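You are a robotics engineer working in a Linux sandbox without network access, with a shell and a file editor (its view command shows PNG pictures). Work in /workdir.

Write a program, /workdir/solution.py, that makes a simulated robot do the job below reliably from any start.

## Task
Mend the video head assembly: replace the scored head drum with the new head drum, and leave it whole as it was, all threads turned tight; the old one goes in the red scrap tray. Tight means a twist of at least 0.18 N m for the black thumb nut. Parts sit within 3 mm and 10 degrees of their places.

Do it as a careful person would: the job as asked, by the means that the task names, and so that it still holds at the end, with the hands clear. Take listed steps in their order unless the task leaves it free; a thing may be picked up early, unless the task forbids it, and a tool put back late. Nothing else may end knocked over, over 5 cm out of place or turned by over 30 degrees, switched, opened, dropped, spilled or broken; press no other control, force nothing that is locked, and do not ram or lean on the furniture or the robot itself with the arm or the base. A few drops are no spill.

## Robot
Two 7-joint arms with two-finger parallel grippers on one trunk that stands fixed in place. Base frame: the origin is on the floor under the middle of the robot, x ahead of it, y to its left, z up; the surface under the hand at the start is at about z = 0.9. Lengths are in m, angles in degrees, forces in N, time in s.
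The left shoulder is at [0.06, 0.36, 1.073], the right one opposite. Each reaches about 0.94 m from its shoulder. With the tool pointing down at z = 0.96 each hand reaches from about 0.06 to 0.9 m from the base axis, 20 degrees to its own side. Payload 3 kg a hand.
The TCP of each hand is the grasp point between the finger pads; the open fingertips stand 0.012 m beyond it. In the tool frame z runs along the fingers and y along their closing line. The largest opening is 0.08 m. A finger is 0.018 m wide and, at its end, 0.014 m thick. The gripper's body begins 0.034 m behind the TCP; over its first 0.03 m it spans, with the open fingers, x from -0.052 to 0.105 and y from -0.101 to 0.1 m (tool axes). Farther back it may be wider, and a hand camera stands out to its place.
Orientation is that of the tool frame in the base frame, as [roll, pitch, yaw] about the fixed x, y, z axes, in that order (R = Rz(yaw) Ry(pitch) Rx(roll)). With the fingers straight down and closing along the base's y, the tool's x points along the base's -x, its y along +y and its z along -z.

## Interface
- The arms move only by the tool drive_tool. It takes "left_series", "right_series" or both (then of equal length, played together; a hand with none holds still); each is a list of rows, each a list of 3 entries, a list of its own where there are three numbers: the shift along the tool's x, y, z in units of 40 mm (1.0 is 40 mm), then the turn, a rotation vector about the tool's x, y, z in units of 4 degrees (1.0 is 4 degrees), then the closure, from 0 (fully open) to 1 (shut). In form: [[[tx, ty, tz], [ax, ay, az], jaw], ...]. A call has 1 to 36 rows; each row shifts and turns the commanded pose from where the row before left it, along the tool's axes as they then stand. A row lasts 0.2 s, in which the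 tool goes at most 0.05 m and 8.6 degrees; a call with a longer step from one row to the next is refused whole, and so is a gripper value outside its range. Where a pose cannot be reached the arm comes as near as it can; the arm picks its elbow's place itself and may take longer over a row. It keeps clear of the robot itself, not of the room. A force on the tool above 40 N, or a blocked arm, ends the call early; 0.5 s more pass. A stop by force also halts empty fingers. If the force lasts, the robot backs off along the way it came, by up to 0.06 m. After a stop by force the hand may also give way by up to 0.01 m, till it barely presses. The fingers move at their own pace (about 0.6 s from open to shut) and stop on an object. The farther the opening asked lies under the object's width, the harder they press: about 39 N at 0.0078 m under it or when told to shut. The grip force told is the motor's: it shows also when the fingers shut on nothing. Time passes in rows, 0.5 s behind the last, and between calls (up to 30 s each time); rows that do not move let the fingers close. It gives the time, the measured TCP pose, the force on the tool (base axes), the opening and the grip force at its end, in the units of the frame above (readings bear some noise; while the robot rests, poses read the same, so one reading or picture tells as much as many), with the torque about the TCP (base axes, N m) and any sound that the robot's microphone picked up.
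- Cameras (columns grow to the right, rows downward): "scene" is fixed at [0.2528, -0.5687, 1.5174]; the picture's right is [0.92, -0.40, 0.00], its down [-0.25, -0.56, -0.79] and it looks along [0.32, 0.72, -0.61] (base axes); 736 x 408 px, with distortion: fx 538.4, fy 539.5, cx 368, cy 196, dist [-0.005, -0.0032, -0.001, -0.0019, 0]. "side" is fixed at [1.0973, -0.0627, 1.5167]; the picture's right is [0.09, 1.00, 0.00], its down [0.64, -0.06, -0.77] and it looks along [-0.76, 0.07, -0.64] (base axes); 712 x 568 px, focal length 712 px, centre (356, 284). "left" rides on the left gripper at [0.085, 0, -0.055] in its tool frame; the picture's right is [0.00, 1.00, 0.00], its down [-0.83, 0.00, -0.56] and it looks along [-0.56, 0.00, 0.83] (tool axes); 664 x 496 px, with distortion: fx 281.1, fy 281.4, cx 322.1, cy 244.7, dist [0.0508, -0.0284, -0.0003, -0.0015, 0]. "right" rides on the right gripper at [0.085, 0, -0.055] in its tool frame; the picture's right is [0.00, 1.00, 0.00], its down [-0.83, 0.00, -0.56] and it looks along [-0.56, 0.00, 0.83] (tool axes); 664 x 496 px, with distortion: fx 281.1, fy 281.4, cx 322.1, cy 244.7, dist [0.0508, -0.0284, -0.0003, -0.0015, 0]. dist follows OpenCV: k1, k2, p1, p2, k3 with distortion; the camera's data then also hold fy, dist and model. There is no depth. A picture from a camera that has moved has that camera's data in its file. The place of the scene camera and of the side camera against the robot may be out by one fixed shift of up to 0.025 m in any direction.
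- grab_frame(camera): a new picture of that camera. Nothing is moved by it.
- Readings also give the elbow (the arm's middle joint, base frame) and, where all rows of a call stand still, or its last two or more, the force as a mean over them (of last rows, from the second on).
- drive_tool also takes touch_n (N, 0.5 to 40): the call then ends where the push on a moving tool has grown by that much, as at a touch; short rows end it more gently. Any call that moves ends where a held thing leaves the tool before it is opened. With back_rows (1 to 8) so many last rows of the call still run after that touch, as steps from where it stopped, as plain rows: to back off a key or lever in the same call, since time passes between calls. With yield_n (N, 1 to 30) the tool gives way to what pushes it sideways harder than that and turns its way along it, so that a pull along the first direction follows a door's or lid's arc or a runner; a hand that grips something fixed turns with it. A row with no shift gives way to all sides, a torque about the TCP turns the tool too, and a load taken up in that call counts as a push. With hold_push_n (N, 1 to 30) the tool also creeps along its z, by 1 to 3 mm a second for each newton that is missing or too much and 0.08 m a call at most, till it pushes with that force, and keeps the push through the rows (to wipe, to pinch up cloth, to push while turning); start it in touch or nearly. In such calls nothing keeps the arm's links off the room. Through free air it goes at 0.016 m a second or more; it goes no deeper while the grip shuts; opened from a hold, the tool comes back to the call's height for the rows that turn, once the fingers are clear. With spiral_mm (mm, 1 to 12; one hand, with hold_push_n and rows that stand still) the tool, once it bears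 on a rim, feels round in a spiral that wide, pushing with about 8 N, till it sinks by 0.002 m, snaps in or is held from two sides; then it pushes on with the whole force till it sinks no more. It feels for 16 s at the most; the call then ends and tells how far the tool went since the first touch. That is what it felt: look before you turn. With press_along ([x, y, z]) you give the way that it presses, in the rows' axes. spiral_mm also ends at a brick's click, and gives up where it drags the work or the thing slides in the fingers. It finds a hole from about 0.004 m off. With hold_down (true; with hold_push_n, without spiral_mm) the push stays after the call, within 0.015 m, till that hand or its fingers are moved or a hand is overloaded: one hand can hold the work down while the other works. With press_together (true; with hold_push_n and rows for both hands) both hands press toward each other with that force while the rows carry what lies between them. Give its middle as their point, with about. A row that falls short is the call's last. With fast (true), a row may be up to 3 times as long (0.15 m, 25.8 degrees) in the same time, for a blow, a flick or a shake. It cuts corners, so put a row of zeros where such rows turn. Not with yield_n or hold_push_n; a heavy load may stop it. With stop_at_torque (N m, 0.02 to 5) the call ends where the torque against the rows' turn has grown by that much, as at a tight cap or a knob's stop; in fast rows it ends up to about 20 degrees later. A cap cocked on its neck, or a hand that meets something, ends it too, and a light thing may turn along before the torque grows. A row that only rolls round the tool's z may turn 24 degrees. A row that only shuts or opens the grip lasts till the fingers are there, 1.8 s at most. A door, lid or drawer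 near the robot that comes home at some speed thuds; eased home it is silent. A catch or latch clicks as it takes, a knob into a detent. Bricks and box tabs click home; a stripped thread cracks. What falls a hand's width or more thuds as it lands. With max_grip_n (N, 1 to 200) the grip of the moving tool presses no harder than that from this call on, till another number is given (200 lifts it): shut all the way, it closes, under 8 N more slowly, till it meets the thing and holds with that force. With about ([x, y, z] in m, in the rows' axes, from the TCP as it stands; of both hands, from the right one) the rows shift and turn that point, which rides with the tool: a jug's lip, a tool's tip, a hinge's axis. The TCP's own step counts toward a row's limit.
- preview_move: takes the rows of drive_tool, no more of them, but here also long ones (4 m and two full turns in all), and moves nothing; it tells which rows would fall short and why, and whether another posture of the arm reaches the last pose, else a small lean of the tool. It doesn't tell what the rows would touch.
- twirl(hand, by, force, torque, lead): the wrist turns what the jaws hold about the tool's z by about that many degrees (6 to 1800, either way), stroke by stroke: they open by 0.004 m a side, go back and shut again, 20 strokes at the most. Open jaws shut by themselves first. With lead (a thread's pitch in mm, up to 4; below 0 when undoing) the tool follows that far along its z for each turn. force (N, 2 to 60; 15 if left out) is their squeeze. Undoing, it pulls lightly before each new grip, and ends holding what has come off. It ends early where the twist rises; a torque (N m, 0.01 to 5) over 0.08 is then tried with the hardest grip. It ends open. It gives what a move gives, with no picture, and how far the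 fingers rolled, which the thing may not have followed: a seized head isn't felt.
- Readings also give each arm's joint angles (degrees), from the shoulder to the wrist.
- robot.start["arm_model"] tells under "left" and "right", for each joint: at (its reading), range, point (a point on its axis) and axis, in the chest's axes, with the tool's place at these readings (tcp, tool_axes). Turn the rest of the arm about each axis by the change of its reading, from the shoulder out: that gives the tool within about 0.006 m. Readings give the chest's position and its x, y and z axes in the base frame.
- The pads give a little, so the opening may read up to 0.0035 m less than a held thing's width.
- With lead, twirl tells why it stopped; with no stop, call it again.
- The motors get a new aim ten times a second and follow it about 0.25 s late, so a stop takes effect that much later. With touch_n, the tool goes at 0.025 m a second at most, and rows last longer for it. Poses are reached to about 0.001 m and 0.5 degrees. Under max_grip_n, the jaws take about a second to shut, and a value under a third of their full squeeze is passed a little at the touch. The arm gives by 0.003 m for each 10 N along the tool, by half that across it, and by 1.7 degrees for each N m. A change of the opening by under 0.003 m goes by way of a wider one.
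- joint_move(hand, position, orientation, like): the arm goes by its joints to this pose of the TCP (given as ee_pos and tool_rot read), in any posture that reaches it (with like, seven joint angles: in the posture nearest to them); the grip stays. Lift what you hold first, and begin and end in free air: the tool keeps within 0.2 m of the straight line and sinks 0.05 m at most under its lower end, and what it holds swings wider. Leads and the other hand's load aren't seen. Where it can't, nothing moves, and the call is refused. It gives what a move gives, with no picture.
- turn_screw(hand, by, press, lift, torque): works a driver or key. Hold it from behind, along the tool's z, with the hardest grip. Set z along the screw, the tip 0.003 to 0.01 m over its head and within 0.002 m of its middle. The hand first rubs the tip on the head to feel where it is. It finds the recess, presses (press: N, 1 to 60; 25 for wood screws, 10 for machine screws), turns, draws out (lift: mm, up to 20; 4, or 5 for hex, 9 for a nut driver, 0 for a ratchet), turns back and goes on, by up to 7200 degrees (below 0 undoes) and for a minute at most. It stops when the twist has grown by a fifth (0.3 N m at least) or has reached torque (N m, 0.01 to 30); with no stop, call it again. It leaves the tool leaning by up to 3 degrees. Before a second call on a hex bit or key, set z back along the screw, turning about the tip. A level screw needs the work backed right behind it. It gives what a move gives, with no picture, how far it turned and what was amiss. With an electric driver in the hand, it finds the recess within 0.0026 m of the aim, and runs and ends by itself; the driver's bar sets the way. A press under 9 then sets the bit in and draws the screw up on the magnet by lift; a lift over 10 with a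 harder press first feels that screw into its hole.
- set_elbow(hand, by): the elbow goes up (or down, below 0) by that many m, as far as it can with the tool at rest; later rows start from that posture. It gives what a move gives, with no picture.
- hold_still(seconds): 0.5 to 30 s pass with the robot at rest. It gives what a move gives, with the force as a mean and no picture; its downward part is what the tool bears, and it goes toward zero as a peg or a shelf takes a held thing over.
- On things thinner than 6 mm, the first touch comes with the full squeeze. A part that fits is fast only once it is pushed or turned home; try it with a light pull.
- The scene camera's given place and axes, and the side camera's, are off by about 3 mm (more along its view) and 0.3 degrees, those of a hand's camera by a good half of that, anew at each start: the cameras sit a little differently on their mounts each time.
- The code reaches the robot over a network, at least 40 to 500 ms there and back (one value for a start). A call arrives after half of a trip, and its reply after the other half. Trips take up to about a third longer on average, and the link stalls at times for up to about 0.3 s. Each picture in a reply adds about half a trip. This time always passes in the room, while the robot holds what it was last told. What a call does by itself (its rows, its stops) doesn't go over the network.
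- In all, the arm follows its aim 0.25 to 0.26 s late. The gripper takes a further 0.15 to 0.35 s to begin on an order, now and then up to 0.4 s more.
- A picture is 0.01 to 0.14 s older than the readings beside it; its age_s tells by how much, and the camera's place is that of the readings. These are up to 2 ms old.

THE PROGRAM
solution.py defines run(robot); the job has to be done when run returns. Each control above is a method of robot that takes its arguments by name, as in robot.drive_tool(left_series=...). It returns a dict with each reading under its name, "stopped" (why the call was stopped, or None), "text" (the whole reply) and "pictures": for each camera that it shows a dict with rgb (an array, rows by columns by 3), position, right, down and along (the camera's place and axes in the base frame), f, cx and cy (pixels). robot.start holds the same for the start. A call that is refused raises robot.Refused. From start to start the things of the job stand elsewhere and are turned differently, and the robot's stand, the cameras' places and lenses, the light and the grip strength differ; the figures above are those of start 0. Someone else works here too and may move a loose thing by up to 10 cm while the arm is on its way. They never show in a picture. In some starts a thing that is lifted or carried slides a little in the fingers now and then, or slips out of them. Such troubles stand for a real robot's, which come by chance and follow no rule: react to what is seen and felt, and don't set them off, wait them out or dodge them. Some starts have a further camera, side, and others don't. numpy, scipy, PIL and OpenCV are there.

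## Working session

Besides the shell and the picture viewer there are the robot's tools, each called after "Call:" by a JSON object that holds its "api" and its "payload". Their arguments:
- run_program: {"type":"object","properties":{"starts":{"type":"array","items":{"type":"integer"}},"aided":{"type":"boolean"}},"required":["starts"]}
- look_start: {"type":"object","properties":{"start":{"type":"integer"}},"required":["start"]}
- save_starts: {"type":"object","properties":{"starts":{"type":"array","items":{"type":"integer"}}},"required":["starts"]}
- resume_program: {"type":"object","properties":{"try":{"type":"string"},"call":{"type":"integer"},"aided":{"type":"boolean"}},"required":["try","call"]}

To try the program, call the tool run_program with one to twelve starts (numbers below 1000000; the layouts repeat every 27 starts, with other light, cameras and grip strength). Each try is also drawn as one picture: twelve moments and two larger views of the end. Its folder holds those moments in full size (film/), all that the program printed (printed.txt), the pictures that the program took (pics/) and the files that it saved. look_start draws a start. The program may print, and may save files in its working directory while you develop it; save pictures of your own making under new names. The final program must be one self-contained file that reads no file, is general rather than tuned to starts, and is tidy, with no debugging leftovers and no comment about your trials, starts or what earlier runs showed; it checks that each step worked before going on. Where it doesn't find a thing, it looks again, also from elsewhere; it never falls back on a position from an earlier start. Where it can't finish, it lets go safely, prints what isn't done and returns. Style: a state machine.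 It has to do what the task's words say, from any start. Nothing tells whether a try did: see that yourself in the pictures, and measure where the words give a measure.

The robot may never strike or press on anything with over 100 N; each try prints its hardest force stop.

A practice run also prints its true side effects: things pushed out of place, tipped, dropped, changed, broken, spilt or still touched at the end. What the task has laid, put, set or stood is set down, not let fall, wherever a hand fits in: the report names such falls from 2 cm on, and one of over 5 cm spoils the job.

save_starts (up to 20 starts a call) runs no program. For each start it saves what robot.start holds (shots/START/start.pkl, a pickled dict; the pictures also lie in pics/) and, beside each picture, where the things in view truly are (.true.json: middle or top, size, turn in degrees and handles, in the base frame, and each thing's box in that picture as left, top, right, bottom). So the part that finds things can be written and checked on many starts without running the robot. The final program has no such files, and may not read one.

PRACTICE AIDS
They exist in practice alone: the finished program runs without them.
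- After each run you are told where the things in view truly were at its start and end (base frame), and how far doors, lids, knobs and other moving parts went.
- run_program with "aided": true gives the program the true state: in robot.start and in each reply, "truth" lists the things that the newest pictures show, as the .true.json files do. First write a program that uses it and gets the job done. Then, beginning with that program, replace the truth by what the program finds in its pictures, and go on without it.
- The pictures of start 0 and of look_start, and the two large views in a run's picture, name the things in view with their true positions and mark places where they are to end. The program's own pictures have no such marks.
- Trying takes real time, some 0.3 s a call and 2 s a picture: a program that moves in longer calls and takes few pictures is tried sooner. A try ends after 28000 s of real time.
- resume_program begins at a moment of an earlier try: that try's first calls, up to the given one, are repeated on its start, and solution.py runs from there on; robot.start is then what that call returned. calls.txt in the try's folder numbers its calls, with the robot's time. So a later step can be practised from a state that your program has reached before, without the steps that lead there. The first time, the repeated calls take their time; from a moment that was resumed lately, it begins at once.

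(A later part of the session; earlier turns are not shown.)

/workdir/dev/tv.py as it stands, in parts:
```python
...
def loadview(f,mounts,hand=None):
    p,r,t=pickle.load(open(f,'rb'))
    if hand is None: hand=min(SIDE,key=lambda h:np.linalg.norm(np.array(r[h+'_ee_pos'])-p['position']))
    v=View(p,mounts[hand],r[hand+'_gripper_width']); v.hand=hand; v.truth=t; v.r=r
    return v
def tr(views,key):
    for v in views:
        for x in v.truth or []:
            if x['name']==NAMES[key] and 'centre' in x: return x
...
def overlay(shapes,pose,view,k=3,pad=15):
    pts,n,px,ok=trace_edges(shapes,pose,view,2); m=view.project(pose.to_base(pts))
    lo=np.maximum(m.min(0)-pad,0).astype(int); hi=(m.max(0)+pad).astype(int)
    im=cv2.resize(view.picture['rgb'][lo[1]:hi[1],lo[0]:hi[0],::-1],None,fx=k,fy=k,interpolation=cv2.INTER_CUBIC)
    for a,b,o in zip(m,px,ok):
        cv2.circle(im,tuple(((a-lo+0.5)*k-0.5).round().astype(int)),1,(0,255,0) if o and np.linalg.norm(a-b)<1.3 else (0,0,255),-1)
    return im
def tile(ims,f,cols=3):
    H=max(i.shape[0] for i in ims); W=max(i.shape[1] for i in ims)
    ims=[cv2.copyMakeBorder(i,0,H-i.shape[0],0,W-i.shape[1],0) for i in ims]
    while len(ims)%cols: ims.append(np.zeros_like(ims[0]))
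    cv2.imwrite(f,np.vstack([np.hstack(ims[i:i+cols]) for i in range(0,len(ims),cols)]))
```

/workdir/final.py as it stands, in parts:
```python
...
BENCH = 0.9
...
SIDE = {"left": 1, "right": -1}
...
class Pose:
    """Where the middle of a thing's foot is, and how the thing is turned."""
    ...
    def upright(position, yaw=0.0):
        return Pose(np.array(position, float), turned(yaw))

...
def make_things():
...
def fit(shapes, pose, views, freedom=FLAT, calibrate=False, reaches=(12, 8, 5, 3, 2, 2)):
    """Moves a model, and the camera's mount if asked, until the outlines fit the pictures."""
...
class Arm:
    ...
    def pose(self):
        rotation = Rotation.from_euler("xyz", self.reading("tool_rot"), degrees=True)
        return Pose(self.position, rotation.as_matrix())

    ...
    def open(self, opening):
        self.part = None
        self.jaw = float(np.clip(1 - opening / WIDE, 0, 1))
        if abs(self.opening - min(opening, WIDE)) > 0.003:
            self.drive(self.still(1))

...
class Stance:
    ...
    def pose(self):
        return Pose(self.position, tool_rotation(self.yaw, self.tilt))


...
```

View /workdir/v/a.png

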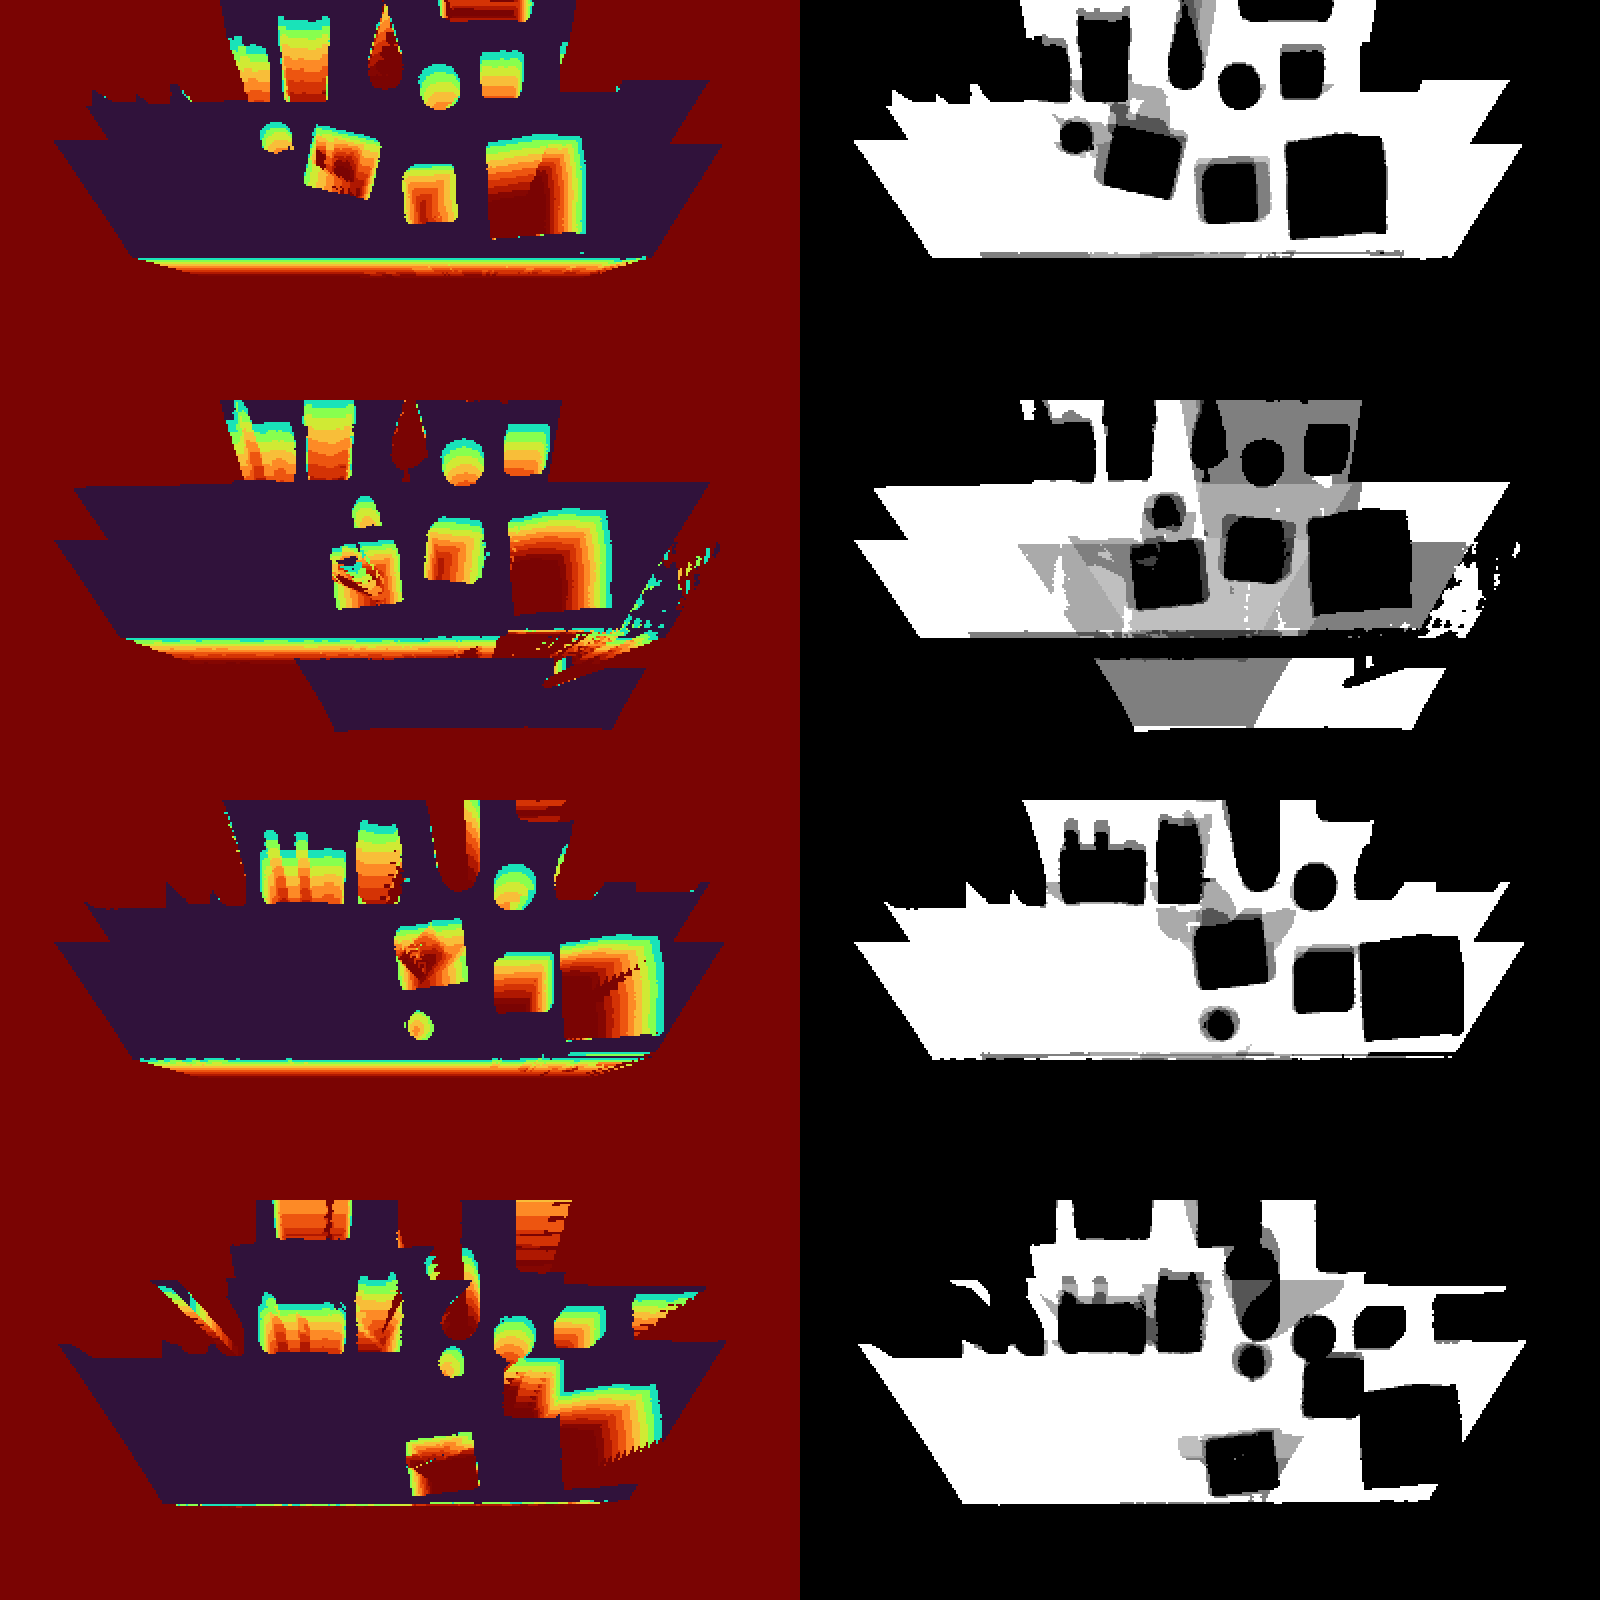

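```bash
cd /workdir; cat > dev/t6.py <<'E'
exec(open('dev/tv.py').read()); exec(open('final.py').read())
ims=[]
for s,f in ((26,'s0r'),(26,'s1r'),(4,'s1r'),(4,'s1l'),(1,'s1r'),(6,'s1r'),(4,'s2r'),(6,'c2r')):
    T=make_things(); M={h:np.zeros(6) for h in SIDE}; v=loadview(f'runs/013_start{s}/x_{f}.pkl',M); t=tr([v],'tray')
    if not t: continue
    m=fit(T['tray'].shapes,Pose.upright([*t['centre'][:2],BENCH],t['yaw']),[v]); print(s,f,m.found,m.shown,(m.pose.position-t['centre'])[:2]*1000)
    ims.append(overlay(T['tray'].shapes,m.pose,v,2.2,10))
tile(ims,'v/a.png',4)
E
python3 dev/t6.py
```

```text
26 s0r 147 260 [0.1 0.6]
26 s1r 114 260 [5.4 1.6]
4 s1r 140 260 [-0.8  2.5]
4 s1l 124 260 [-4.   0.7]
1 s1r 81 260 [ 4.4 -2. ]
6 s1r 154 260 [-2.1 -2.9]
4 s2r 150 260 [-1.   0.9]
6 c2r 50 129 [ 0.9 -3. ]
```

View /workdir/v/a.png

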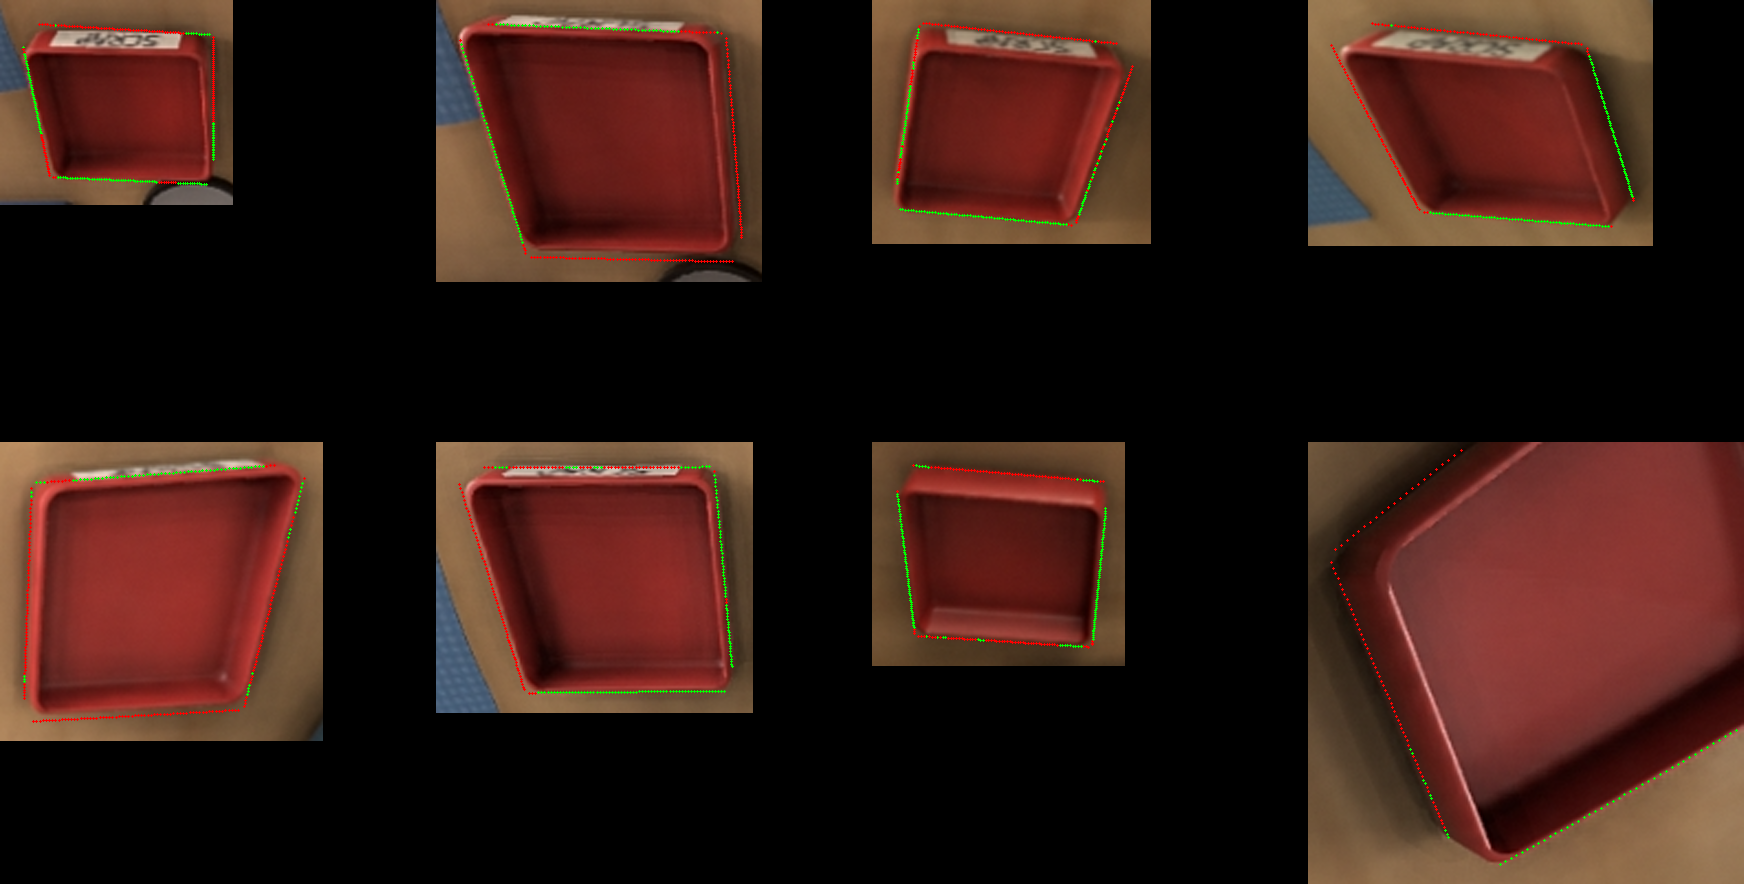

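```bash
cd /workdir; ls; wc -l src/* dev/*; cat build.sh; cat src/a_things.py
```

```text
build.sh
cams.py
crop.py
dev
final.py
fing.py
mont.py
ov.py
pics
runs
shots
solution.py
src
start0
summ.py
v
  184 src/a_things.py
  280 src/b_sight.py
   97 src/c_room.py
  166 src/d_arm.py
  640 src/e_job.py
   24 dev/col.py
   59 dev/debug.py
   18 dev/e1.py
   44 dev/e2.py
   41 dev/e3.py
   31 dev/e4.py
   35 dev/e5.py
   17 dev/e6.py
   15 dev/gr.py
   56 dev/lib.py
   21 dev/meas.py
   28 dev/t1.py
   55 dev/t2.py
   26 dev/t3.py
   20 dev/t4.py
   13 dev/t5.py
    8 dev/t6.py
   27 dev/tv.py
 1905 total
cd /workdir; cat src/a_things.py src/b_sight.py src/c_room.py src/d_arm.py src/e_job.py > final.py
if [ "$1" = final ]; then cp final.py solution.py; else cat final.py dev/debug.py $2 > solution.py; fi
"""Replaces the scored drum of the video head assembly with the new one.

The hand cameras find every thing by matching a small model of it. A state machine strips
the stand, scraps the old drum and builds the stack up again, checking each step by sight
and by touch. Lengths are in m, angles in degrees, forces in N.
"""
from dataclasses import dataclass, replace

import cv2
import numpy as np
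from scipy.spatial.transform import Rotation

BENCH = 0.9
UP = np.array([0.0, 0.0, 1.0])
SIDE = {"left": 1, "right": -1}


def turned(yaw):
    return Rotation.from_euler("z", yaw, degrees=True).as_matrix()


def wrap(angle, period=360):
    return (angle + period / 2) % period - period / 2


def heading(vector):
    return np.degrees(np.arctan2(vector[..., 1], vector[..., 0]))


def span(vector):
    """Length of a vector, seen from above."""
    return np.hypot(vector[..., 0], vector[..., 1])


# ---------------------------------------------------------------------------- the things

WOOD = (145, 110, 75)
TEAL = (54, 73, 82)
PAPER = (190, 178, 165)
SILVER = (150, 142, 135)
GREEN = (48, 95, 53)
BROWN = (112, 84, 66)
BRASS = (160, 112, 24)
BLACK = (28, 26, 27)
ORANGE = (200, 98, 42)
RED = (112, 32, 28)


@dataclass(frozen=True)
class Shape:
    """An upright cylinder (size: radius) or box (size: two half lengths); a mark if flat."""
    size: tuple
    low: float
    high: float
    colour: tuple = None
    around: tuple = None        # the colour beside it, where its outline is plain to see
    at: tuple = (0.0, 0.0)

    def raised(self, height, x=0.0):
        return replace(self, low=self.low + height, high=self.high + height,
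                       at=(self.at[0] + x, self.at[1]))

    def outline(self, step=0.0015):
        """Points around the shape and their outward directions, seen from above."""
        if len(self.size) == 1:
            angles = np.linspace(0, 2 * np.pi, max(20, int(6.3 * self.size[0] / step)), False)
            out = np.c_[np.cos(angles), np.sin(angles)]
            return self.at + self.size[0] * out, out
        points, out = [], []
        for axis, sign in ((0, 1), (0, -1), (1, 1), (1, -1)):
            along = np.arange(0.002 - self.size[1 - axis], self.size[1 - axis] - 0.0019, step)
            normal, tangent = sign * np.eye(2)[axis], np.eye(2)[1 - axis]
            points.append(self.at + self.size[axis] * normal + np.outer(along, tangent))
            out.append(np.tile(normal, (len(along), 1)))
        return np.vstack(points), np.vstack(out)

    def covers(self, points, margin=0.0):
        offset = points[..., :2] - self.at
        if len(self.size) == 1:
            return span(offset) <= self.size[0] + margin
        return span(np.maximum(np.abs(offset) - self.size, 0)) <= margin

    def hides(self, eye, points, inset=0.0008):
        """Which of the points lie behind this shape for an eye above it."""
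        rays = points - eye
        rays = np.where(np.abs(rays) < 1e-9, 1e-9, rays)
        start = eye[:2] - self.at
        first = (self.high - inset - eye[2]) / rays[:, 2]
        last = np.minimum((self.low + inset - eye[2]) / rays[:, 2], 1)
        if len(self.size) == 1:
            length = span(rays) ** 2
            middle = -rays[:, :2] @ start / length
            half = middle ** 2 - (start @ start - (self.size[0] - inset) ** 2) / length
            root = np.sqrt(np.maximum(half, 0))
            return (half > 0) & (np.maximum(first, middle - root) < np.minimum(last, middle + root))
        reach = (np.array(self.size) - inset) * np.sign(rays[:, :2])
        enter, leave = (-reach - start) / rays[:, :2], (reach - start) / rays[:, :2]
        return np.maximum(first, enter.max(1)) < np.minimum(last, leave.min(1))


@dataclass
class Pose:
    """Where the middle of a thing's foot is, and how the thing is turned."""
    position: np.ndarray
    rotation: np.ndarray

    @staticmethod
    def upright(position, yaw=0.0):
        return Pose(np.array(position, float), turned(yaw))

    @property
    def yaw(self):
        return heading(self.rotation[:, 0])

    @property
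    def lean(self):
        return np.degrees(np.arccos(np.clip(self.rotation[2, 2], -1, 1)))

    def to_base(self, points):
        return np.asarray(points) @ self.rotation.T + self.position

    def to_own(self, points):
        return (points - self.position) @ self.rotation

    def carrying(self, inner):
        return Pose(self.to_base(inner.position), self.rotation @ inner.rotation)

    def relative(self, outer):
        return Pose(outer.to_own(self.position), outer.rotation.T @ self.rotation)


@dataclass(eq=False)
class Thing:
    name: str
    shapes: list
    face: float                 # height of the face by which it is searched for
    period: float = 0           # the turn after which it looks the same; 0 if it is round
    width: float = 0.0          # between the fingers
    seat: tuple = None          # its place on the stand
    place: str = "bench"        # bench, stand, hand, tray or lost
    pose: Pose = None

    @property
    def height(self):
        return max(shape.high for shape in self.shapes)


POST = -0.052
PIN = 0.0155
SPINDLE_TOP = 0.092


def drum_shapes(colour):
    return [Shape((0.027,), 0, 0.016, SILVER),
            Shape((0.0244,), 0.016, 0.016, colour, SILVER),
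            Shape((0.008,), 0.016, 0.016, SILVER, colour),
            Shape((0.0043,), 0.016, 0.016, BLACK, SILVER)]


def make_things():
    return dict(
        stand=Thing("stand", [
            Shape((0.065, 0.0549), 0.0049, 0.0162, TEAL, WOOD, at=(-0.003, 0)),
            Shape((0.0582, 0.0101), 0.0179, 0.0179, PAPER, TEAL, at=(-0.003, -0.0421)),
            Shape((0.027,), 0.03, 0.05),
            Shape((0.004,), 0.05, SPINDLE_TOP),
            Shape((0.007,), 0.016, SPINDLE_TOP, at=(POST, 0))], face=0.017, period=360),
        tray=Thing("scrap tray", [Shape((0.05, 0.05), 0.002, 0.024, RED, WOOD)], face=0.014,
                   period=90),
        old=Thing("scored drum", drum_shapes(BROWN), face=0.016, width=0.054,
                  seat=(0, 0, 0.05), place="stand"),
        new=Thing("new drum", drum_shapes(GREEN), face=0.016, width=0.054, seat=(0, 0, 0.05)),
        flywheel=Thing("flywheel", [
            Shape((0.0208,), 0, 0.012, BRASS, WOOD),
            Shape((0.0043,), 0.012, 0.012, BLACK, BRASS)], face=0.012, width=0.041,
            seat=(0, 0, 0.066), place="stand"),
        nut=Thing("thumb nut", [Shape((0.0125,), 0.0035, 0.0137, BLACK, WOOD)], face=0.009,
                  width=0.025, seat=(0, 0, 0.078), place="stand"),
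        brush=Thing("brush arm", [
            Shape((0.01, 0.01), 0.001, 0.02, ORANGE, WOOD),
            Shape((0.0235, 0.0039), 0.016, 0.0183, ORANGE, WOOD, at=(0.0335, 0))], face=0.017,
            period=360, width=0.02, seat=(POST, 0, 0.081), place="stand"))
```

```bash
cd /workdir; cat src/b_sight.py
```

```text
# ---------------------------------------------------------------------------------- sight

# Brightness and two colour differences; colour counts for more, as shadows change it less.
OPPONENT = np.array([[0.33, 0.33, 0.33], [1.2, -1.2, 0.0], [0.5, 0.5, -1.0]], np.float32)


def opponent(rgb):
    return np.asarray(rgb, np.float32) @ OPPONENT.T


class View:
    """A picture of a hand camera, balanced on the wood of the bench."""

    def __init__(self, picture, mount, opening, load=None):
        self.picture = picture
        self.mount = mount          # shift and turn of the camera, shared by a hand's views
        self.load = load            # (shapes, pose) of what the hand holds
        rgb = cv2.GaussianBlur(picture["rgb"].astype(np.float32), (0, 0), 0.7)
        rows, columns = np.indices(rgb.shape[:2])
        gap = picture["f"] * (opening / 2 - 0.005) / 0.105
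        self.clear = (rows < 316) | ((np.abs(columns - picture["cx"]) < gap) & (rows < 462))
        self.rgb = rgb * self.balance(rgb[self.clear & self.like_wood(rgb, 0.1, 0.14)])
        self.colours = opponent(self.rgb)

    @staticmethod
    def balance(beige):
        """Gains that give the wood its usual colour. The floor is beige too, but paler."""
        if len(beige) < 3000:
            return 1
        paleness = beige[:, 2] / beige[:, 0]
        counts, bounds = np.histogram(paleness, np.arange(0.36, 0.68, 0.01))
        counts = np.convolve(counts, np.ones(5), "same")
        first = bounds[np.argmax(counts > min(0.4 * counts.max(), 15000))]
        wood = beige[(paleness > first - 0.02) & (paleness < first + 0.07)]
        return np.float32(WOOD) / np.median(wood, axis=0)

    @staticmethod
    def like_wood(rgb, green, blue):
        red = np.maximum(rgb[..., 0], 1)
        return ((red > 45) & (np.abs(rgb[..., 1] / red - WOOD[1] / WOOD[0]) < green)
                & (np.abs(rgb[..., 2] / red - WOOD[2] / WOOD[0]) < blue))

    def camera(self, mount=None):
        mount = self.mount if mount is None else mount
        axes = np.column_stack([self.picture[key] for key in ("right", "down", "along")])
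        return Pose(self.picture["position"] + axes @ mount[:3],
                    axes @ Rotation.from_rotvec(mount[3:]).as_matrix())

    def project(self, points, mount=None):
        """The pixels of points in the base frame; far outside for those out of sight."""
        picture = self.picture
        local = self.camera(mount).to_own(points)
        depth = np.maximum(local[..., 2], 1e-3)
        x, y = local[..., 0] / depth, local[..., 1] / depth
        k1, k2, p1, p2, k3 = picture.get("dist", np.zeros(5))
        square = np.minimum(x * x + y * y, 2.4)
        gain = 1 + square * (k1 + square * (k2 + square * k3))
        u = x * gain + 2 * p1 * x * y + p2 * (square + 2 * x * x)
        v = y * gain + 2 * p2 * x * y + p1 * (square + 2 * y * y)
        pixels = np.stack([picture["f"] * u + picture["cx"],
                           picture.get("fy", picture["f"]) * v + picture["cy"]], axis=-1)
        return np.where((square < 2.4)[..., None], pixels, -1e3)

    @staticmethod
    def sample(image, pixels):
        return cv2.remap(image, pixels.astype(np.float32), None, cv2.INTER_LINEAR)

    def shows(self, points, mask=None):
        """Which points fall into the picture, clear of the hand and inside the mask."""
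        flat = points.reshape(-1, 3)
        mask = self.clear if mask is None else mask & self.clear
        u, v = np.round(self.project(flat)).astype(int).T
        seen = (u > 2) & (v > 2) & (u < mask.shape[1] - 3) & (v < mask.shape[0] - 3)
        seen[seen] = mask[v[seen], u[seen]]
        if self.load:
            seen &= ~hidden(*self.load, self.camera().position, flat, inset=-0.003)
        return seen.reshape(points.shape[:-1])


def hidden(shapes, pose, eye, points, inset=0.0008):
    eye, points = pose.to_own(eye), pose.to_own(points)
    behind = np.zeros(len(points), bool)
    for shape in shapes:
        if shape.high > shape.low:
            behind |= shape.hides(eye, points, inset)
    return behind


def visible_edges(shapes, pose, view):
    """The outline points that a view shows (in the thing's frame), their outward directions
    and the change of colour that is expected across them."""
    eye = view.camera().position
    parts = []
    for shape in shapes:
        if shape.around is None:
            continue
        points, out = shape.outline()
        bevel = min(0.0005, (shape.high - shape.low) / 2)
        facing = np.sum((pose.to_own(eye)[:2] - points) * out, axis=1) > 0
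        heights = np.where(facing, shape.low + bevel, shape.high - bevel)
        change = opponent(shape.colour) - opponent(shape.around)
        parts.append(np.c_[points, heights, out, np.zeros(len(out)),
                           np.tile(change / np.linalg.norm(change), (len(out), 1))])
    edges = np.vstack(parts)
    points = pose.to_base(edges[:, :3])
    edges = edges[view.shows(points) & ~hidden(shapes, pose, eye, points)]
    return edges[:, :3], edges[:, 3:6], edges[:, 6:]


def trace_edges(shapes, pose, view, reach):
    """Looks across each outline for the expected change of colour, within reach pixels."""
    points, out, change = visible_edges(shapes, pose, view)
    if not len(points):
        return points, np.zeros((0, 2)), np.zeros((0, 2)), np.zeros(0, bool)
    pixels = view.project(pose.to_base(points))
    tangent = view.project(pose.to_base(points + 1e-4 * np.cross(UP, out))) - pixels
    normal = np.c_[-tangent[:, 1], tangent[:, 0]] / np.maximum(span(tangent), 1e-9)[:, None]
    steps = np.arange(-reach - 1.5, reach + 1.6, 0.5)
    profile = view.sample(view.colours, pixels[:, None] + steps[None, :, None] * normal[:, None])
    jump = profile[:, :-4] - profile[:, 4:]
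    strength = np.einsum("nkc,nc->nk", jump, change)
    inner = strength[:, 1:-1]
    peak = ((inner >= strength[:, :-2]) & (inner > strength[:, 2:]) & (inner > 9)
            & (inner > 0.5 * np.linalg.norm(jump, axis=2)[:, 1:-1]))
    offsets = steps[3:-3]
    best = np.argmax(peak * np.sqrt(np.abs(inner)) * (1 - 0.5 * (offsets / reach) ** 2), axis=1)
    before, top, after = (strength[np.arange(len(best)), best + k] for k in range(3))
    shift = offsets[best] + 0.25 * (after - before) / np.maximum(2 * top - before - after, 1e-6)
    return points, normal, pixels + shift[:, None] * normal, peak.any(axis=1)


# How far a fit may be expected to go: shifts in m, then turns in radians.
FLAT = np.array([0.02, 0.02, 0, 0, 0, 0.3])
RAISED = np.array([0.02, 0.02, 0.01, 0, 0, 0.3])
FREE = np.array([0.02, 0.02, 0.01, 0.1, 0.1, 0.3])
CONVINCING = 0.5            # the share of its outline by which a thing counts as found
MOUNT = np.array([0.002, 0.002, 0.003, 0.003, 0.003, 0.003])


@dataclass
class Match:
    pose: Pose
    mount: np.ndarray
    found: int                  # outline points that lie on an edge in the pictures
    shown: int                  # outline points that the pictures should show

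    @property
    def share(self):
        return self.found / max(self.shown, 40)


def fit(shapes, pose, views, freedom=FLAT, calibrate=False, reaches=(12, 8, 5, 3, 2, 2)):
    """Moves a model, and the camera's mount if asked, until the outlines fit the pictures."""
    spread = np.r_[freedom, MOUNT * calibrate]
    free = np.flatnonzero(spread)
    start = views[0].mount.copy()
    values = np.r_[np.zeros(6), start * calibrate]

    def posed(v):
        return Pose(pose.position + v[:3], Rotation.from_rotvec(v[3:6]).as_matrix() @ pose.rotation)

    def misses(v):
        model, mount = posed(v), v[6:] if calibrate else None
        return np.concatenate([
            np.sum((view.project(model.to_base(points), mount) - pixels) * normal, axis=1)
            for view, (points, normal, pixels, _) in zip(views, traces)])

    for reach in reaches:
        traces = [trace_edges(shapes, posed(values), view, reach) for view in views]
        found = np.concatenate([trace[3] for trace in traces])
        if found.sum() < 20:
            return Match(pose, start, 0, len(found))
        error, step = misses(values), np.zeros(len(free))
        slopes = np.column_stack([misses(values + 1e-3 * spread * np.eye(12)[k]) - error
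                                  for k in free]) / 1e-3
        for _ in range(6):
            weight = 0.25 * found / (1 + ((error + slopes @ step) / (0.4 * reach)) ** 2) ** 2
            step = -np.linalg.solve(slopes.T * weight @ slopes + np.eye(len(free)),
                                    slopes.T * weight @ error + values[free] / spread[free])
        values[free] += step * spread[free]
    return Match(posed(values), values[6:] if calibrate else start,
                 np.sum(found & (np.abs(misses(values)) < 1.5)), len(found))


def plane(xs, ys, z):
    x, y = np.meshgrid(xs, ys, indexing="ij")
    return np.dstack([x, y, np.full_like(x, z)])


def likely_poses(thing, view, foot, centre, radius):
    """Poses at which the thing, drawn from above, resembles a view laid flat on its face."""
    shapes = [shape for shape in thing.shapes if shape.colour]
    size = max(span(shape.outline()[0]).max() for shape in shapes) + 0.008
    cell = np.clip(size / 22, 0.0015, 0.004)
    ticks = np.arange(-int(size / cell), int(size / cell) + 1) * cell
    around = np.arange(-radius - size, radius + size, cell)
    ground = plane(centre[0] + around, centre[1] + around, foot + thing.face)
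    seen = view.shows(ground)
    rows, columns = (np.flatnonzero(seen.any(axis=axis)) for axis in (1, 0))
    if min(len(rows), len(columns)) < 3:
        return []
    crop = tuple(slice(max(index[0] - len(ticks), 0), index[-1] + len(ticks))
                 for index in (rows, columns))
    ground, seen = ground[crop], seen[crop]
    flat = np.where(seen[..., None], view.sample(view.colours, view.project(ground)), opponent(WOOD))
    yaws = np.arange(0, thing.period, 10) if thing.period else [0]
    scores = []
    for yaw in yaws:
        points = plane(ticks, ticks, 0) @ turned(yaw)
        drawing = np.tile(opponent(WOOD), (len(ticks), len(ticks), 1))
        for shape in shapes:
            drawing[shape.covers(points)] = opponent(shape.colour)
        scores.append(cv2.matchTemplate(flat, drawing, cv2.TM_CCOEFF_NORMED))
    scores = np.array(scores)
    middles = ground[len(ticks) // 2:, len(ticks) // 2:][:scores.shape[1], :scores.shape[2]]
    scores *= seen[len(ticks) // 2:, len(ticks) // 2:][:scores.shape[1], :scores.shape[2]]
    poses = []
    while len(poses) < 5 and scores.max() > 0.35:
        k, i, j = np.unravel_index(scores.argmax(), scores.shape)
        poses.append(Pose.upright([*middles[i, j, :2], foot], yaws[k]))
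        alike = np.abs(wrap(np.array(yaws) - yaws[k], thing.period or 360)) < 60
        scores[alike] *= span(middles - middles[i, j]) > 0.6 * size
    return poses


def search(thing, shapes, views, foot, centre, radius, allowed):
    """The pose of a thing that the views bear out best, or None."""
    tried, best, most = [], None, 0
    for view in views:
        for guess in likely_poses(thing, view, foot, centre, radius):
            if not allowed(guess) or any(
                    span(guess.position - other.position) < 0.008
                    and abs(wrap(guess.yaw - other.yaw, thing.period or 1)) < 8 for other in tried):
                continue
            first = fit(shapes, guess, [view])
            if first.share < CONVINCING:
                continue
            tried.append(first.pose)
            matches = [fit(shapes, first.pose, [other], reaches=(8, 4, 2)) for other in views]
            support = sum(max(match.found - 0.4 * match.shown, -0.1 * match.shown)
                          for match in matches)
            if support > most and (not thing.seat or has_colour(thing, first.pose, view)):
                best, most = max(matches, key=lambda match: match.found).pose, support
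    return best


def has_colour(thing, pose, view):
    """Whether the top of a part at this pose shows about its own hue."""
    shape = next(shape for shape in thing.shapes if shape.around)
    rim = shape.outline()[0]
    points = pose.to_base(np.c_[shape.at + 0.8 * (rim - shape.at), np.full(len(rim), shape.high)])
    points = points[view.shows(points)]
    if not len(points):
        return False
    colour = np.median(view.sample(view.rgb, view.project(points)[None])[0], axis=0)
    hues = [opponent(rgb)[1:] / (opponent(rgb)[0] + 40) for rgb in (colour, shape.colour)]
    return np.linalg.norm(hues[0] - hues[1]) < 0.22 + 0.3 * np.linalg.norm(hues[1])


def hole_turn(pose, views):
    """Turns a drum's pose so that its x axis points at the hole for the pin, if that shows."""
    angles = np.arange(360)
    way = np.c_[np.cos(np.radians(angles)), np.sin(np.radians(angles)), np.zeros(360)]
    points = pose.to_base((PIN + np.linspace(-0.002, 0.002, 5))[:, None, None] * way + 0.016 * UP)
    odd = np.zeros(360)
    for view in views:
        if view.shows(points).all():
            ring = view.sample(view.colours, view.project(points)).mean(axis=0)
            beside = (np.roll(ring, 22, axis=0), np.roll(ring, -22, axis=0))
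            odd += np.min([np.linalg.norm(ring - other, axis=1) for other in beside], axis=0)
    near = np.abs(wrap(angles[:, None] - angles))
    odd_near = (near <= 10) @ odd / 21
    peak = odd_near.argmax()
    if odd_near[peak] < max(8, 1.6 * odd_near[near[peak] > 45].max()):
        return None
    weight = np.clip(odd - 0.3 * odd_near[peak], 0, 0.5 * odd_near[peak]) * (near[peak] <= 20)
    angle = peak + np.average(wrap(angles - peak), weights=weight)
    return Pose(pose.position, pose.rotation @ turned(angle))
```

```bash
cd /workdir; cat src/c_room.py src/d_arm.py
```

```text
# ---------------------------------------------------------------------- room for the hand

def box_points(xs, ys, zs, step=0.008):
    """Points on the underside and the two x faces of a box in the tool's frame."""
    axes = [np.linspace(a, b, int(np.ceil((b - a) / step)) + 1) for a, b in (xs, ys, zs)]
    points = np.stack(np.meshgrid(*axes, indexing="ij"), axis=-1)
    return np.vstack([face.reshape(-1, 3) for face in (points[0], points[-1], points[:, :, -1])])


PALM = np.vstack([box_points((-0.024, 0.024), (-0.103, 0.103), (-0.058, -0.034)),
                  box_points((-0.032, 0.032), (-0.103, 0.103), (-0.1, -0.06), 0.015),
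                  box_points((-0.054, -0.03), (-0.017, 0.017), (-0.085, -0.04)),
                  box_points((0.03, 0.075), (-0.006, 0.006), (-0.07, -0.06)),
                  box_points((0.072, 0.112), (-0.014, 0.014), (-0.08, -0.044))])
FINGER = np.vstack([box_points((-0.009, 0.009), (0, 0.015), (-0.004, 0.012), 0.005),
                    box_points((-0.01, 0.01), (0.008, 0.022), (-0.016, -0.01), 0.005),
                    box_points((-0.011, 0.011), (0.014, 0.028), (-0.034, -0.02), 0.005)])


def hand_points(opening):
    finger = FINGER + [0, opening / 2, 0]
    return np.vstack([PALM, finger, finger * [1, -1, 1]])


def underside(thing):
    """Points along the foot of a thing, in its own frame."""
    rim = np.vstack([shape.outline(0.005)[0] for shape in thing.shapes])
    return np.c_[rim, np.full(len(rim), 0.002)]


class Room:
    """How high things may stand on the bench: space is free where wood shows through it."""

    CELL = 0.004
    XS, YS = np.arange(0.3, 1.1, CELL), np.arange(-0.8, 0.8, CELL)
    LEVELS = np.arange(0, 0.11, 0.012)

    def __init__(self):
        self.ground = plane(self.XS, self.YS, BENCH)
        self.free = np.zeros((len(self.LEVELS),) + self.ground.shape[:2], bool)
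        self.seen, self.bare = np.zeros((2,) + self.ground.shape[:2])
        self.edge = self.XS[0]

    def carve(self, view):
        wood = view.like_wood(view.rgb, 0.06, 0.09).astype(np.uint8)
        wood = cv2.erode(wood, np.ones((5, 5), np.uint8)) > 0
        for level, free in zip(self.LEVELS, self.free):
            free[~free] = view.shows(self.ground[~free] + level * UP, wood)
        self.seen += view.shows(self.ground)
        self.bare += view.shows(self.ground, wood)

    def find_edge(self, inside):
        """Follows the wood from a point on the bench back to the bench's front edge."""
        share = self.bare.sum(axis=1) / np.maximum(self.seen.sum(axis=1), 1)
        front = self.XS <= inside[0]
        self.edge = self.XS[front & (share < 0.25 * share[front].max())].max(initial=self.XS[0])
        self.edge = min(self.edge, inside[0] - 0.04)
        self.free[:, self.XS < self.edge + 0.02] = True

    def forget(self, thing):
        """Takes a thing out of the fixed surroundings; its model stands in for it."""
        self.free[:, thing.shapes[0].covers(thing.pose.to_own(self.ground), 0.02)] = True

    def heights(self, things):
        heights = np.where(self.free.any(axis=0), self.LEVELS[self.free.argmax(axis=0)], 0.11)
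        for thing in things:
            near = span(self.ground - thing.pose.position) < 0.1
            own, local = thing.pose.to_own(self.ground[near]), heights[near]
            for shape in thing.shapes:
                top = thing.pose.position[2] + shape.high - BENCH
                local = np.maximum(local, top * shape.covers(own, 0.001))
            heights[near] = local
        return heights.astype(np.float32)

    @classmethod
    def widened(cls, heights, margin, lift=0.0):
        size = 2 * round(margin / cls.CELL) + 1
        wide = cv2.dilate(heights, cv2.getStructuringElement(cv2.MORPH_ELLIPSE, (size, size)))
        return wide + lift * (wide > 0)

    @classmethod
    def at(cls, grid, points):
        cells = np.round((points[..., :2] - [cls.XS[0], cls.YS[0]]) / cls.CELL).astype(int)
        cells = np.clip(cells, 0, np.array(grid.shape) - 1)
        return grid[cells[..., 0], cells[..., 1]]


def crowding_of(heights):
    """A measure of how closely points come to what stands on the bench; 1 for each hit."""
    hit, close = Room.widened(heights, 0.004), Room.widened(heights, 0.016, 0.005)

    def crowding(points):
        height = np.maximum(points[..., 2] - BENCH, 0)
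        return np.sum((height < Room.at(hit, points)) + 0.02 * (height < Room.at(close, points)), -1)
    return crowding


# ------------------------------------------------------------------------------- the arms

WIDE = 0.08                 # the largest opening
REACH = 0.717               # from the shoulder to the wrist
WRIST_TURN = (-195, 105)    # the left tool's yaw against the arm's direction; right mirrored
GRIP = 30
ROW_SHIFT, ROW_TURN = 0.04, 7.5


class Setback(Exception):
    """A step went wrong in a way that another attempt may put right."""


def tool_rotation(yaw, tilt=0.0):
    """Fingers down; the camera looks toward yaw, and the fingers lean that way by tilt."""
    angles = np.stack(np.broadcast_arrays(yaw, np.negative(tilt)), axis=-1)
    return Rotation.from_euler("ZY", angles, degrees=True).as_matrix() * [-1, 1, -1]


class Arm:
    def __init__(self, robot, name, readings):
        self.robot, self.name = robot, name
        self.readings = readings            # shared by both arms
        self.side = SIDE[name]
        self.shoulder = np.array([0.06, 0.36 * self.side, 1.073])
        self.mount = np.zeros(6)
        self.calibrated = self.resting = False
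        self.jaw = 0.0
        self.part = self.hold = None        # what it holds, and how, in the tool's frame

    def reading(self, key):
        return np.array(self.readings[f"{self.name}_{key}"], float)

    @property
    def position(self):
        return self.reading("ee_pos")

    @property
    def pose(self):
        rotation = Rotation.from_euler("xyz", self.reading("tool_rot"), degrees=True)
        return Pose(self.position, rotation.as_matrix())

    @property
    def yaw(self):
        """The tool's yaw, counted on past a half turn as the last joint has it."""
        rough = self.bearing(self.position) + self.side * self.reading("joint angles")[6]
        return rough + wrap(heading(self.pose.rotation[:, 1]) - 90 - rough)

    @property
    def tilt(self):
        return np.degrees(np.arctan2(-self.pose.rotation[2, 0], -self.pose.rotation[2, 2]))

    @property
    def opening(self):
        return float(self.reading("gripper_width"))

    def bearing(self, position):
        return heading(position - self.shoulder)

    def stretch(self, position, yaw, tilt):
        """How far from the shoulder the wrist has to be for this pose of the tool."""
        along = tool_rotation(yaw, tilt)[..., 2]
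        flange = position - 0.207 * along - self.shoulder
        depth = np.sum(flange * along, axis=-1)
        return np.hypot(depth, np.linalg.norm(flange - depth[..., None] * along, axis=-1) - 0.088)

    def strain(self, position, yaw, tilt):
        """A cost that rises near the limits of reach and wrist, and is infinite beyond."""
        stretch = self.stretch(position, yaw, tilt)
        turn = self.side * (yaw - self.bearing(position))
        spare = np.minimum(turn - WRIST_TURN[0], WRIST_TURN[1] - turn)
        cost = np.maximum(stretch - REACH + 0.025, 0) * 80 + np.maximum(30 - spare, 0) * 0.01
        return np.where((stretch < REACH) & (spare > 0), cost, np.inf)

    def within_reach(self, position, yaw, tilt):
        """The position, drawn toward the shoulder as far as is needed to reach it."""
        inward = (self.shoulder - position) * [1, 1, 0]
        options = position + np.outer(np.arange(0, 0.3, 0.002), inward / span(inward))
        return options[np.argmax(self.stretch(options, yaw, tilt) < REACH)]

    def call(self, control, **arguments):
        """Runs a control, takes its readings and makes sure that a held part is still held."""
        reply = getattr(self.robot, control)(**arguments)
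        self.readings.update(reply)
        if self.part and "held thing" in (reply["stopped"] or ""):
            self.readings.update(self.robot.hold_still(seconds=1.0))
        if self.part:
            self.part.pose = self.pose.carrying(self.hold)
            if self.opening < self.part.width - 0.008:
                part, self.part = self.part, None
                part.place = "lost"
                raise Setback(f"the {part.name} slipped out of the fingers")
        return reply["stopped"]

    def rows(self, way, step=ROW_SHIFT):
        """Rows that lead from the present pose through (position, yaw, tilt) waypoints."""
        rows, rotation = [], self.pose.rotation
        last = np.r_[self.position, self.yaw, self.tilt]
        for position, yaw, tilt in way:
            change = np.r_[position, yaw, tilt] - last
            count = int(max(np.linalg.norm(change[:3]) / step, span(change[3:]) / ROW_TURN)) + 1
            for _ in range(count):
                last = last + change / count
                turn = Rotation.from_matrix(rotation.T @ tool_rotation(*last[3:]))
                turn = turn.as_rotvec(degrees=True)
                turn *= min(1, 8.4 / max(np.linalg.norm(turn), 1e-9))
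                rows.append([(change[:3] @ rotation / count / 0.04).tolist(), (turn / 4).tolist(),
                             self.jaw])
                rotation = rotation @ Rotation.from_rotvec(turn, degrees=True).as_matrix()
        return rows

    def still(self, count):
        return [[[0, 0, 0], [0, 0, 0], self.jaw]] * count

    def drive(self, rows, **options):
        """Plays rows; gives the reason if they were stopped."""
        for first in range(0, len(rows), 36):
            series = {f"{self.name}_series": rows[first:first + 36]}
            stopped = self.call("drive_tool", **series, **options)
            if stopped:
                return stopped
        return None

    def move(self, position, yaw=None, tilt=None, step=ROW_SHIFT, **options):
        yaw, tilt = self.yaw if yaw is None else yaw, self.tilt if tilt is None else tilt
        return self.drive(self.rows([(position, yaw, tilt)], step), **options)

    def settle(self, position, yaw, tilt, tolerance=0.0006):
        """Moves to a pose close by and corrects until the tool stands there."""
        for _ in range(4):
            if (np.linalg.norm(self.position - position) < tolerance
                    and np.hypot(self.yaw - yaw, self.tilt - tilt) < 0.6):
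                return
            self.move(position, yaw, tilt, step=0.015)
        if np.linalg.norm(self.position - position) > 0.003:
            raise Setback(f"the {self.name} hand does not get to its place")

    def rise(self, height, step=0.015, **options):
        """Goes straight up to a height, if it is below that."""
        if self.position[2] < height - 0.002:
            above = self.within_reach(np.r_[self.position[:2], height], self.yaw, self.tilt)
            return self.move(above, step=step, **options)
        return None

    def press(self, force, rows=None, **options):
        """Pushes straight down with a set force."""
        if abs(self.tilt) > 2:
            options["press_along"] = (-UP @ self.pose.rotation).tolist()
        return self.drive(rows or self.still(10), hold_push_n=force, **options)

    def open(self, opening):
        self.part = None
        self.jaw = float(np.clip(1 - opening / WIDE, 0, 1))
        if abs(self.opening - min(opening, WIDE)) > 0.003:
            self.drive(self.still(1))

    def shut(self):
        self.jaw = 1.0
        self.drive(self.still(1), max_grip_n=GRIP)

    def look(self):
        picture = self.robot.grab_frame(camera=self.name)["pictures"][self.name]
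        load = (self.part.shapes, self.part.pose) if self.part else None
        return View(picture, self.mount, self.opening, load)
```

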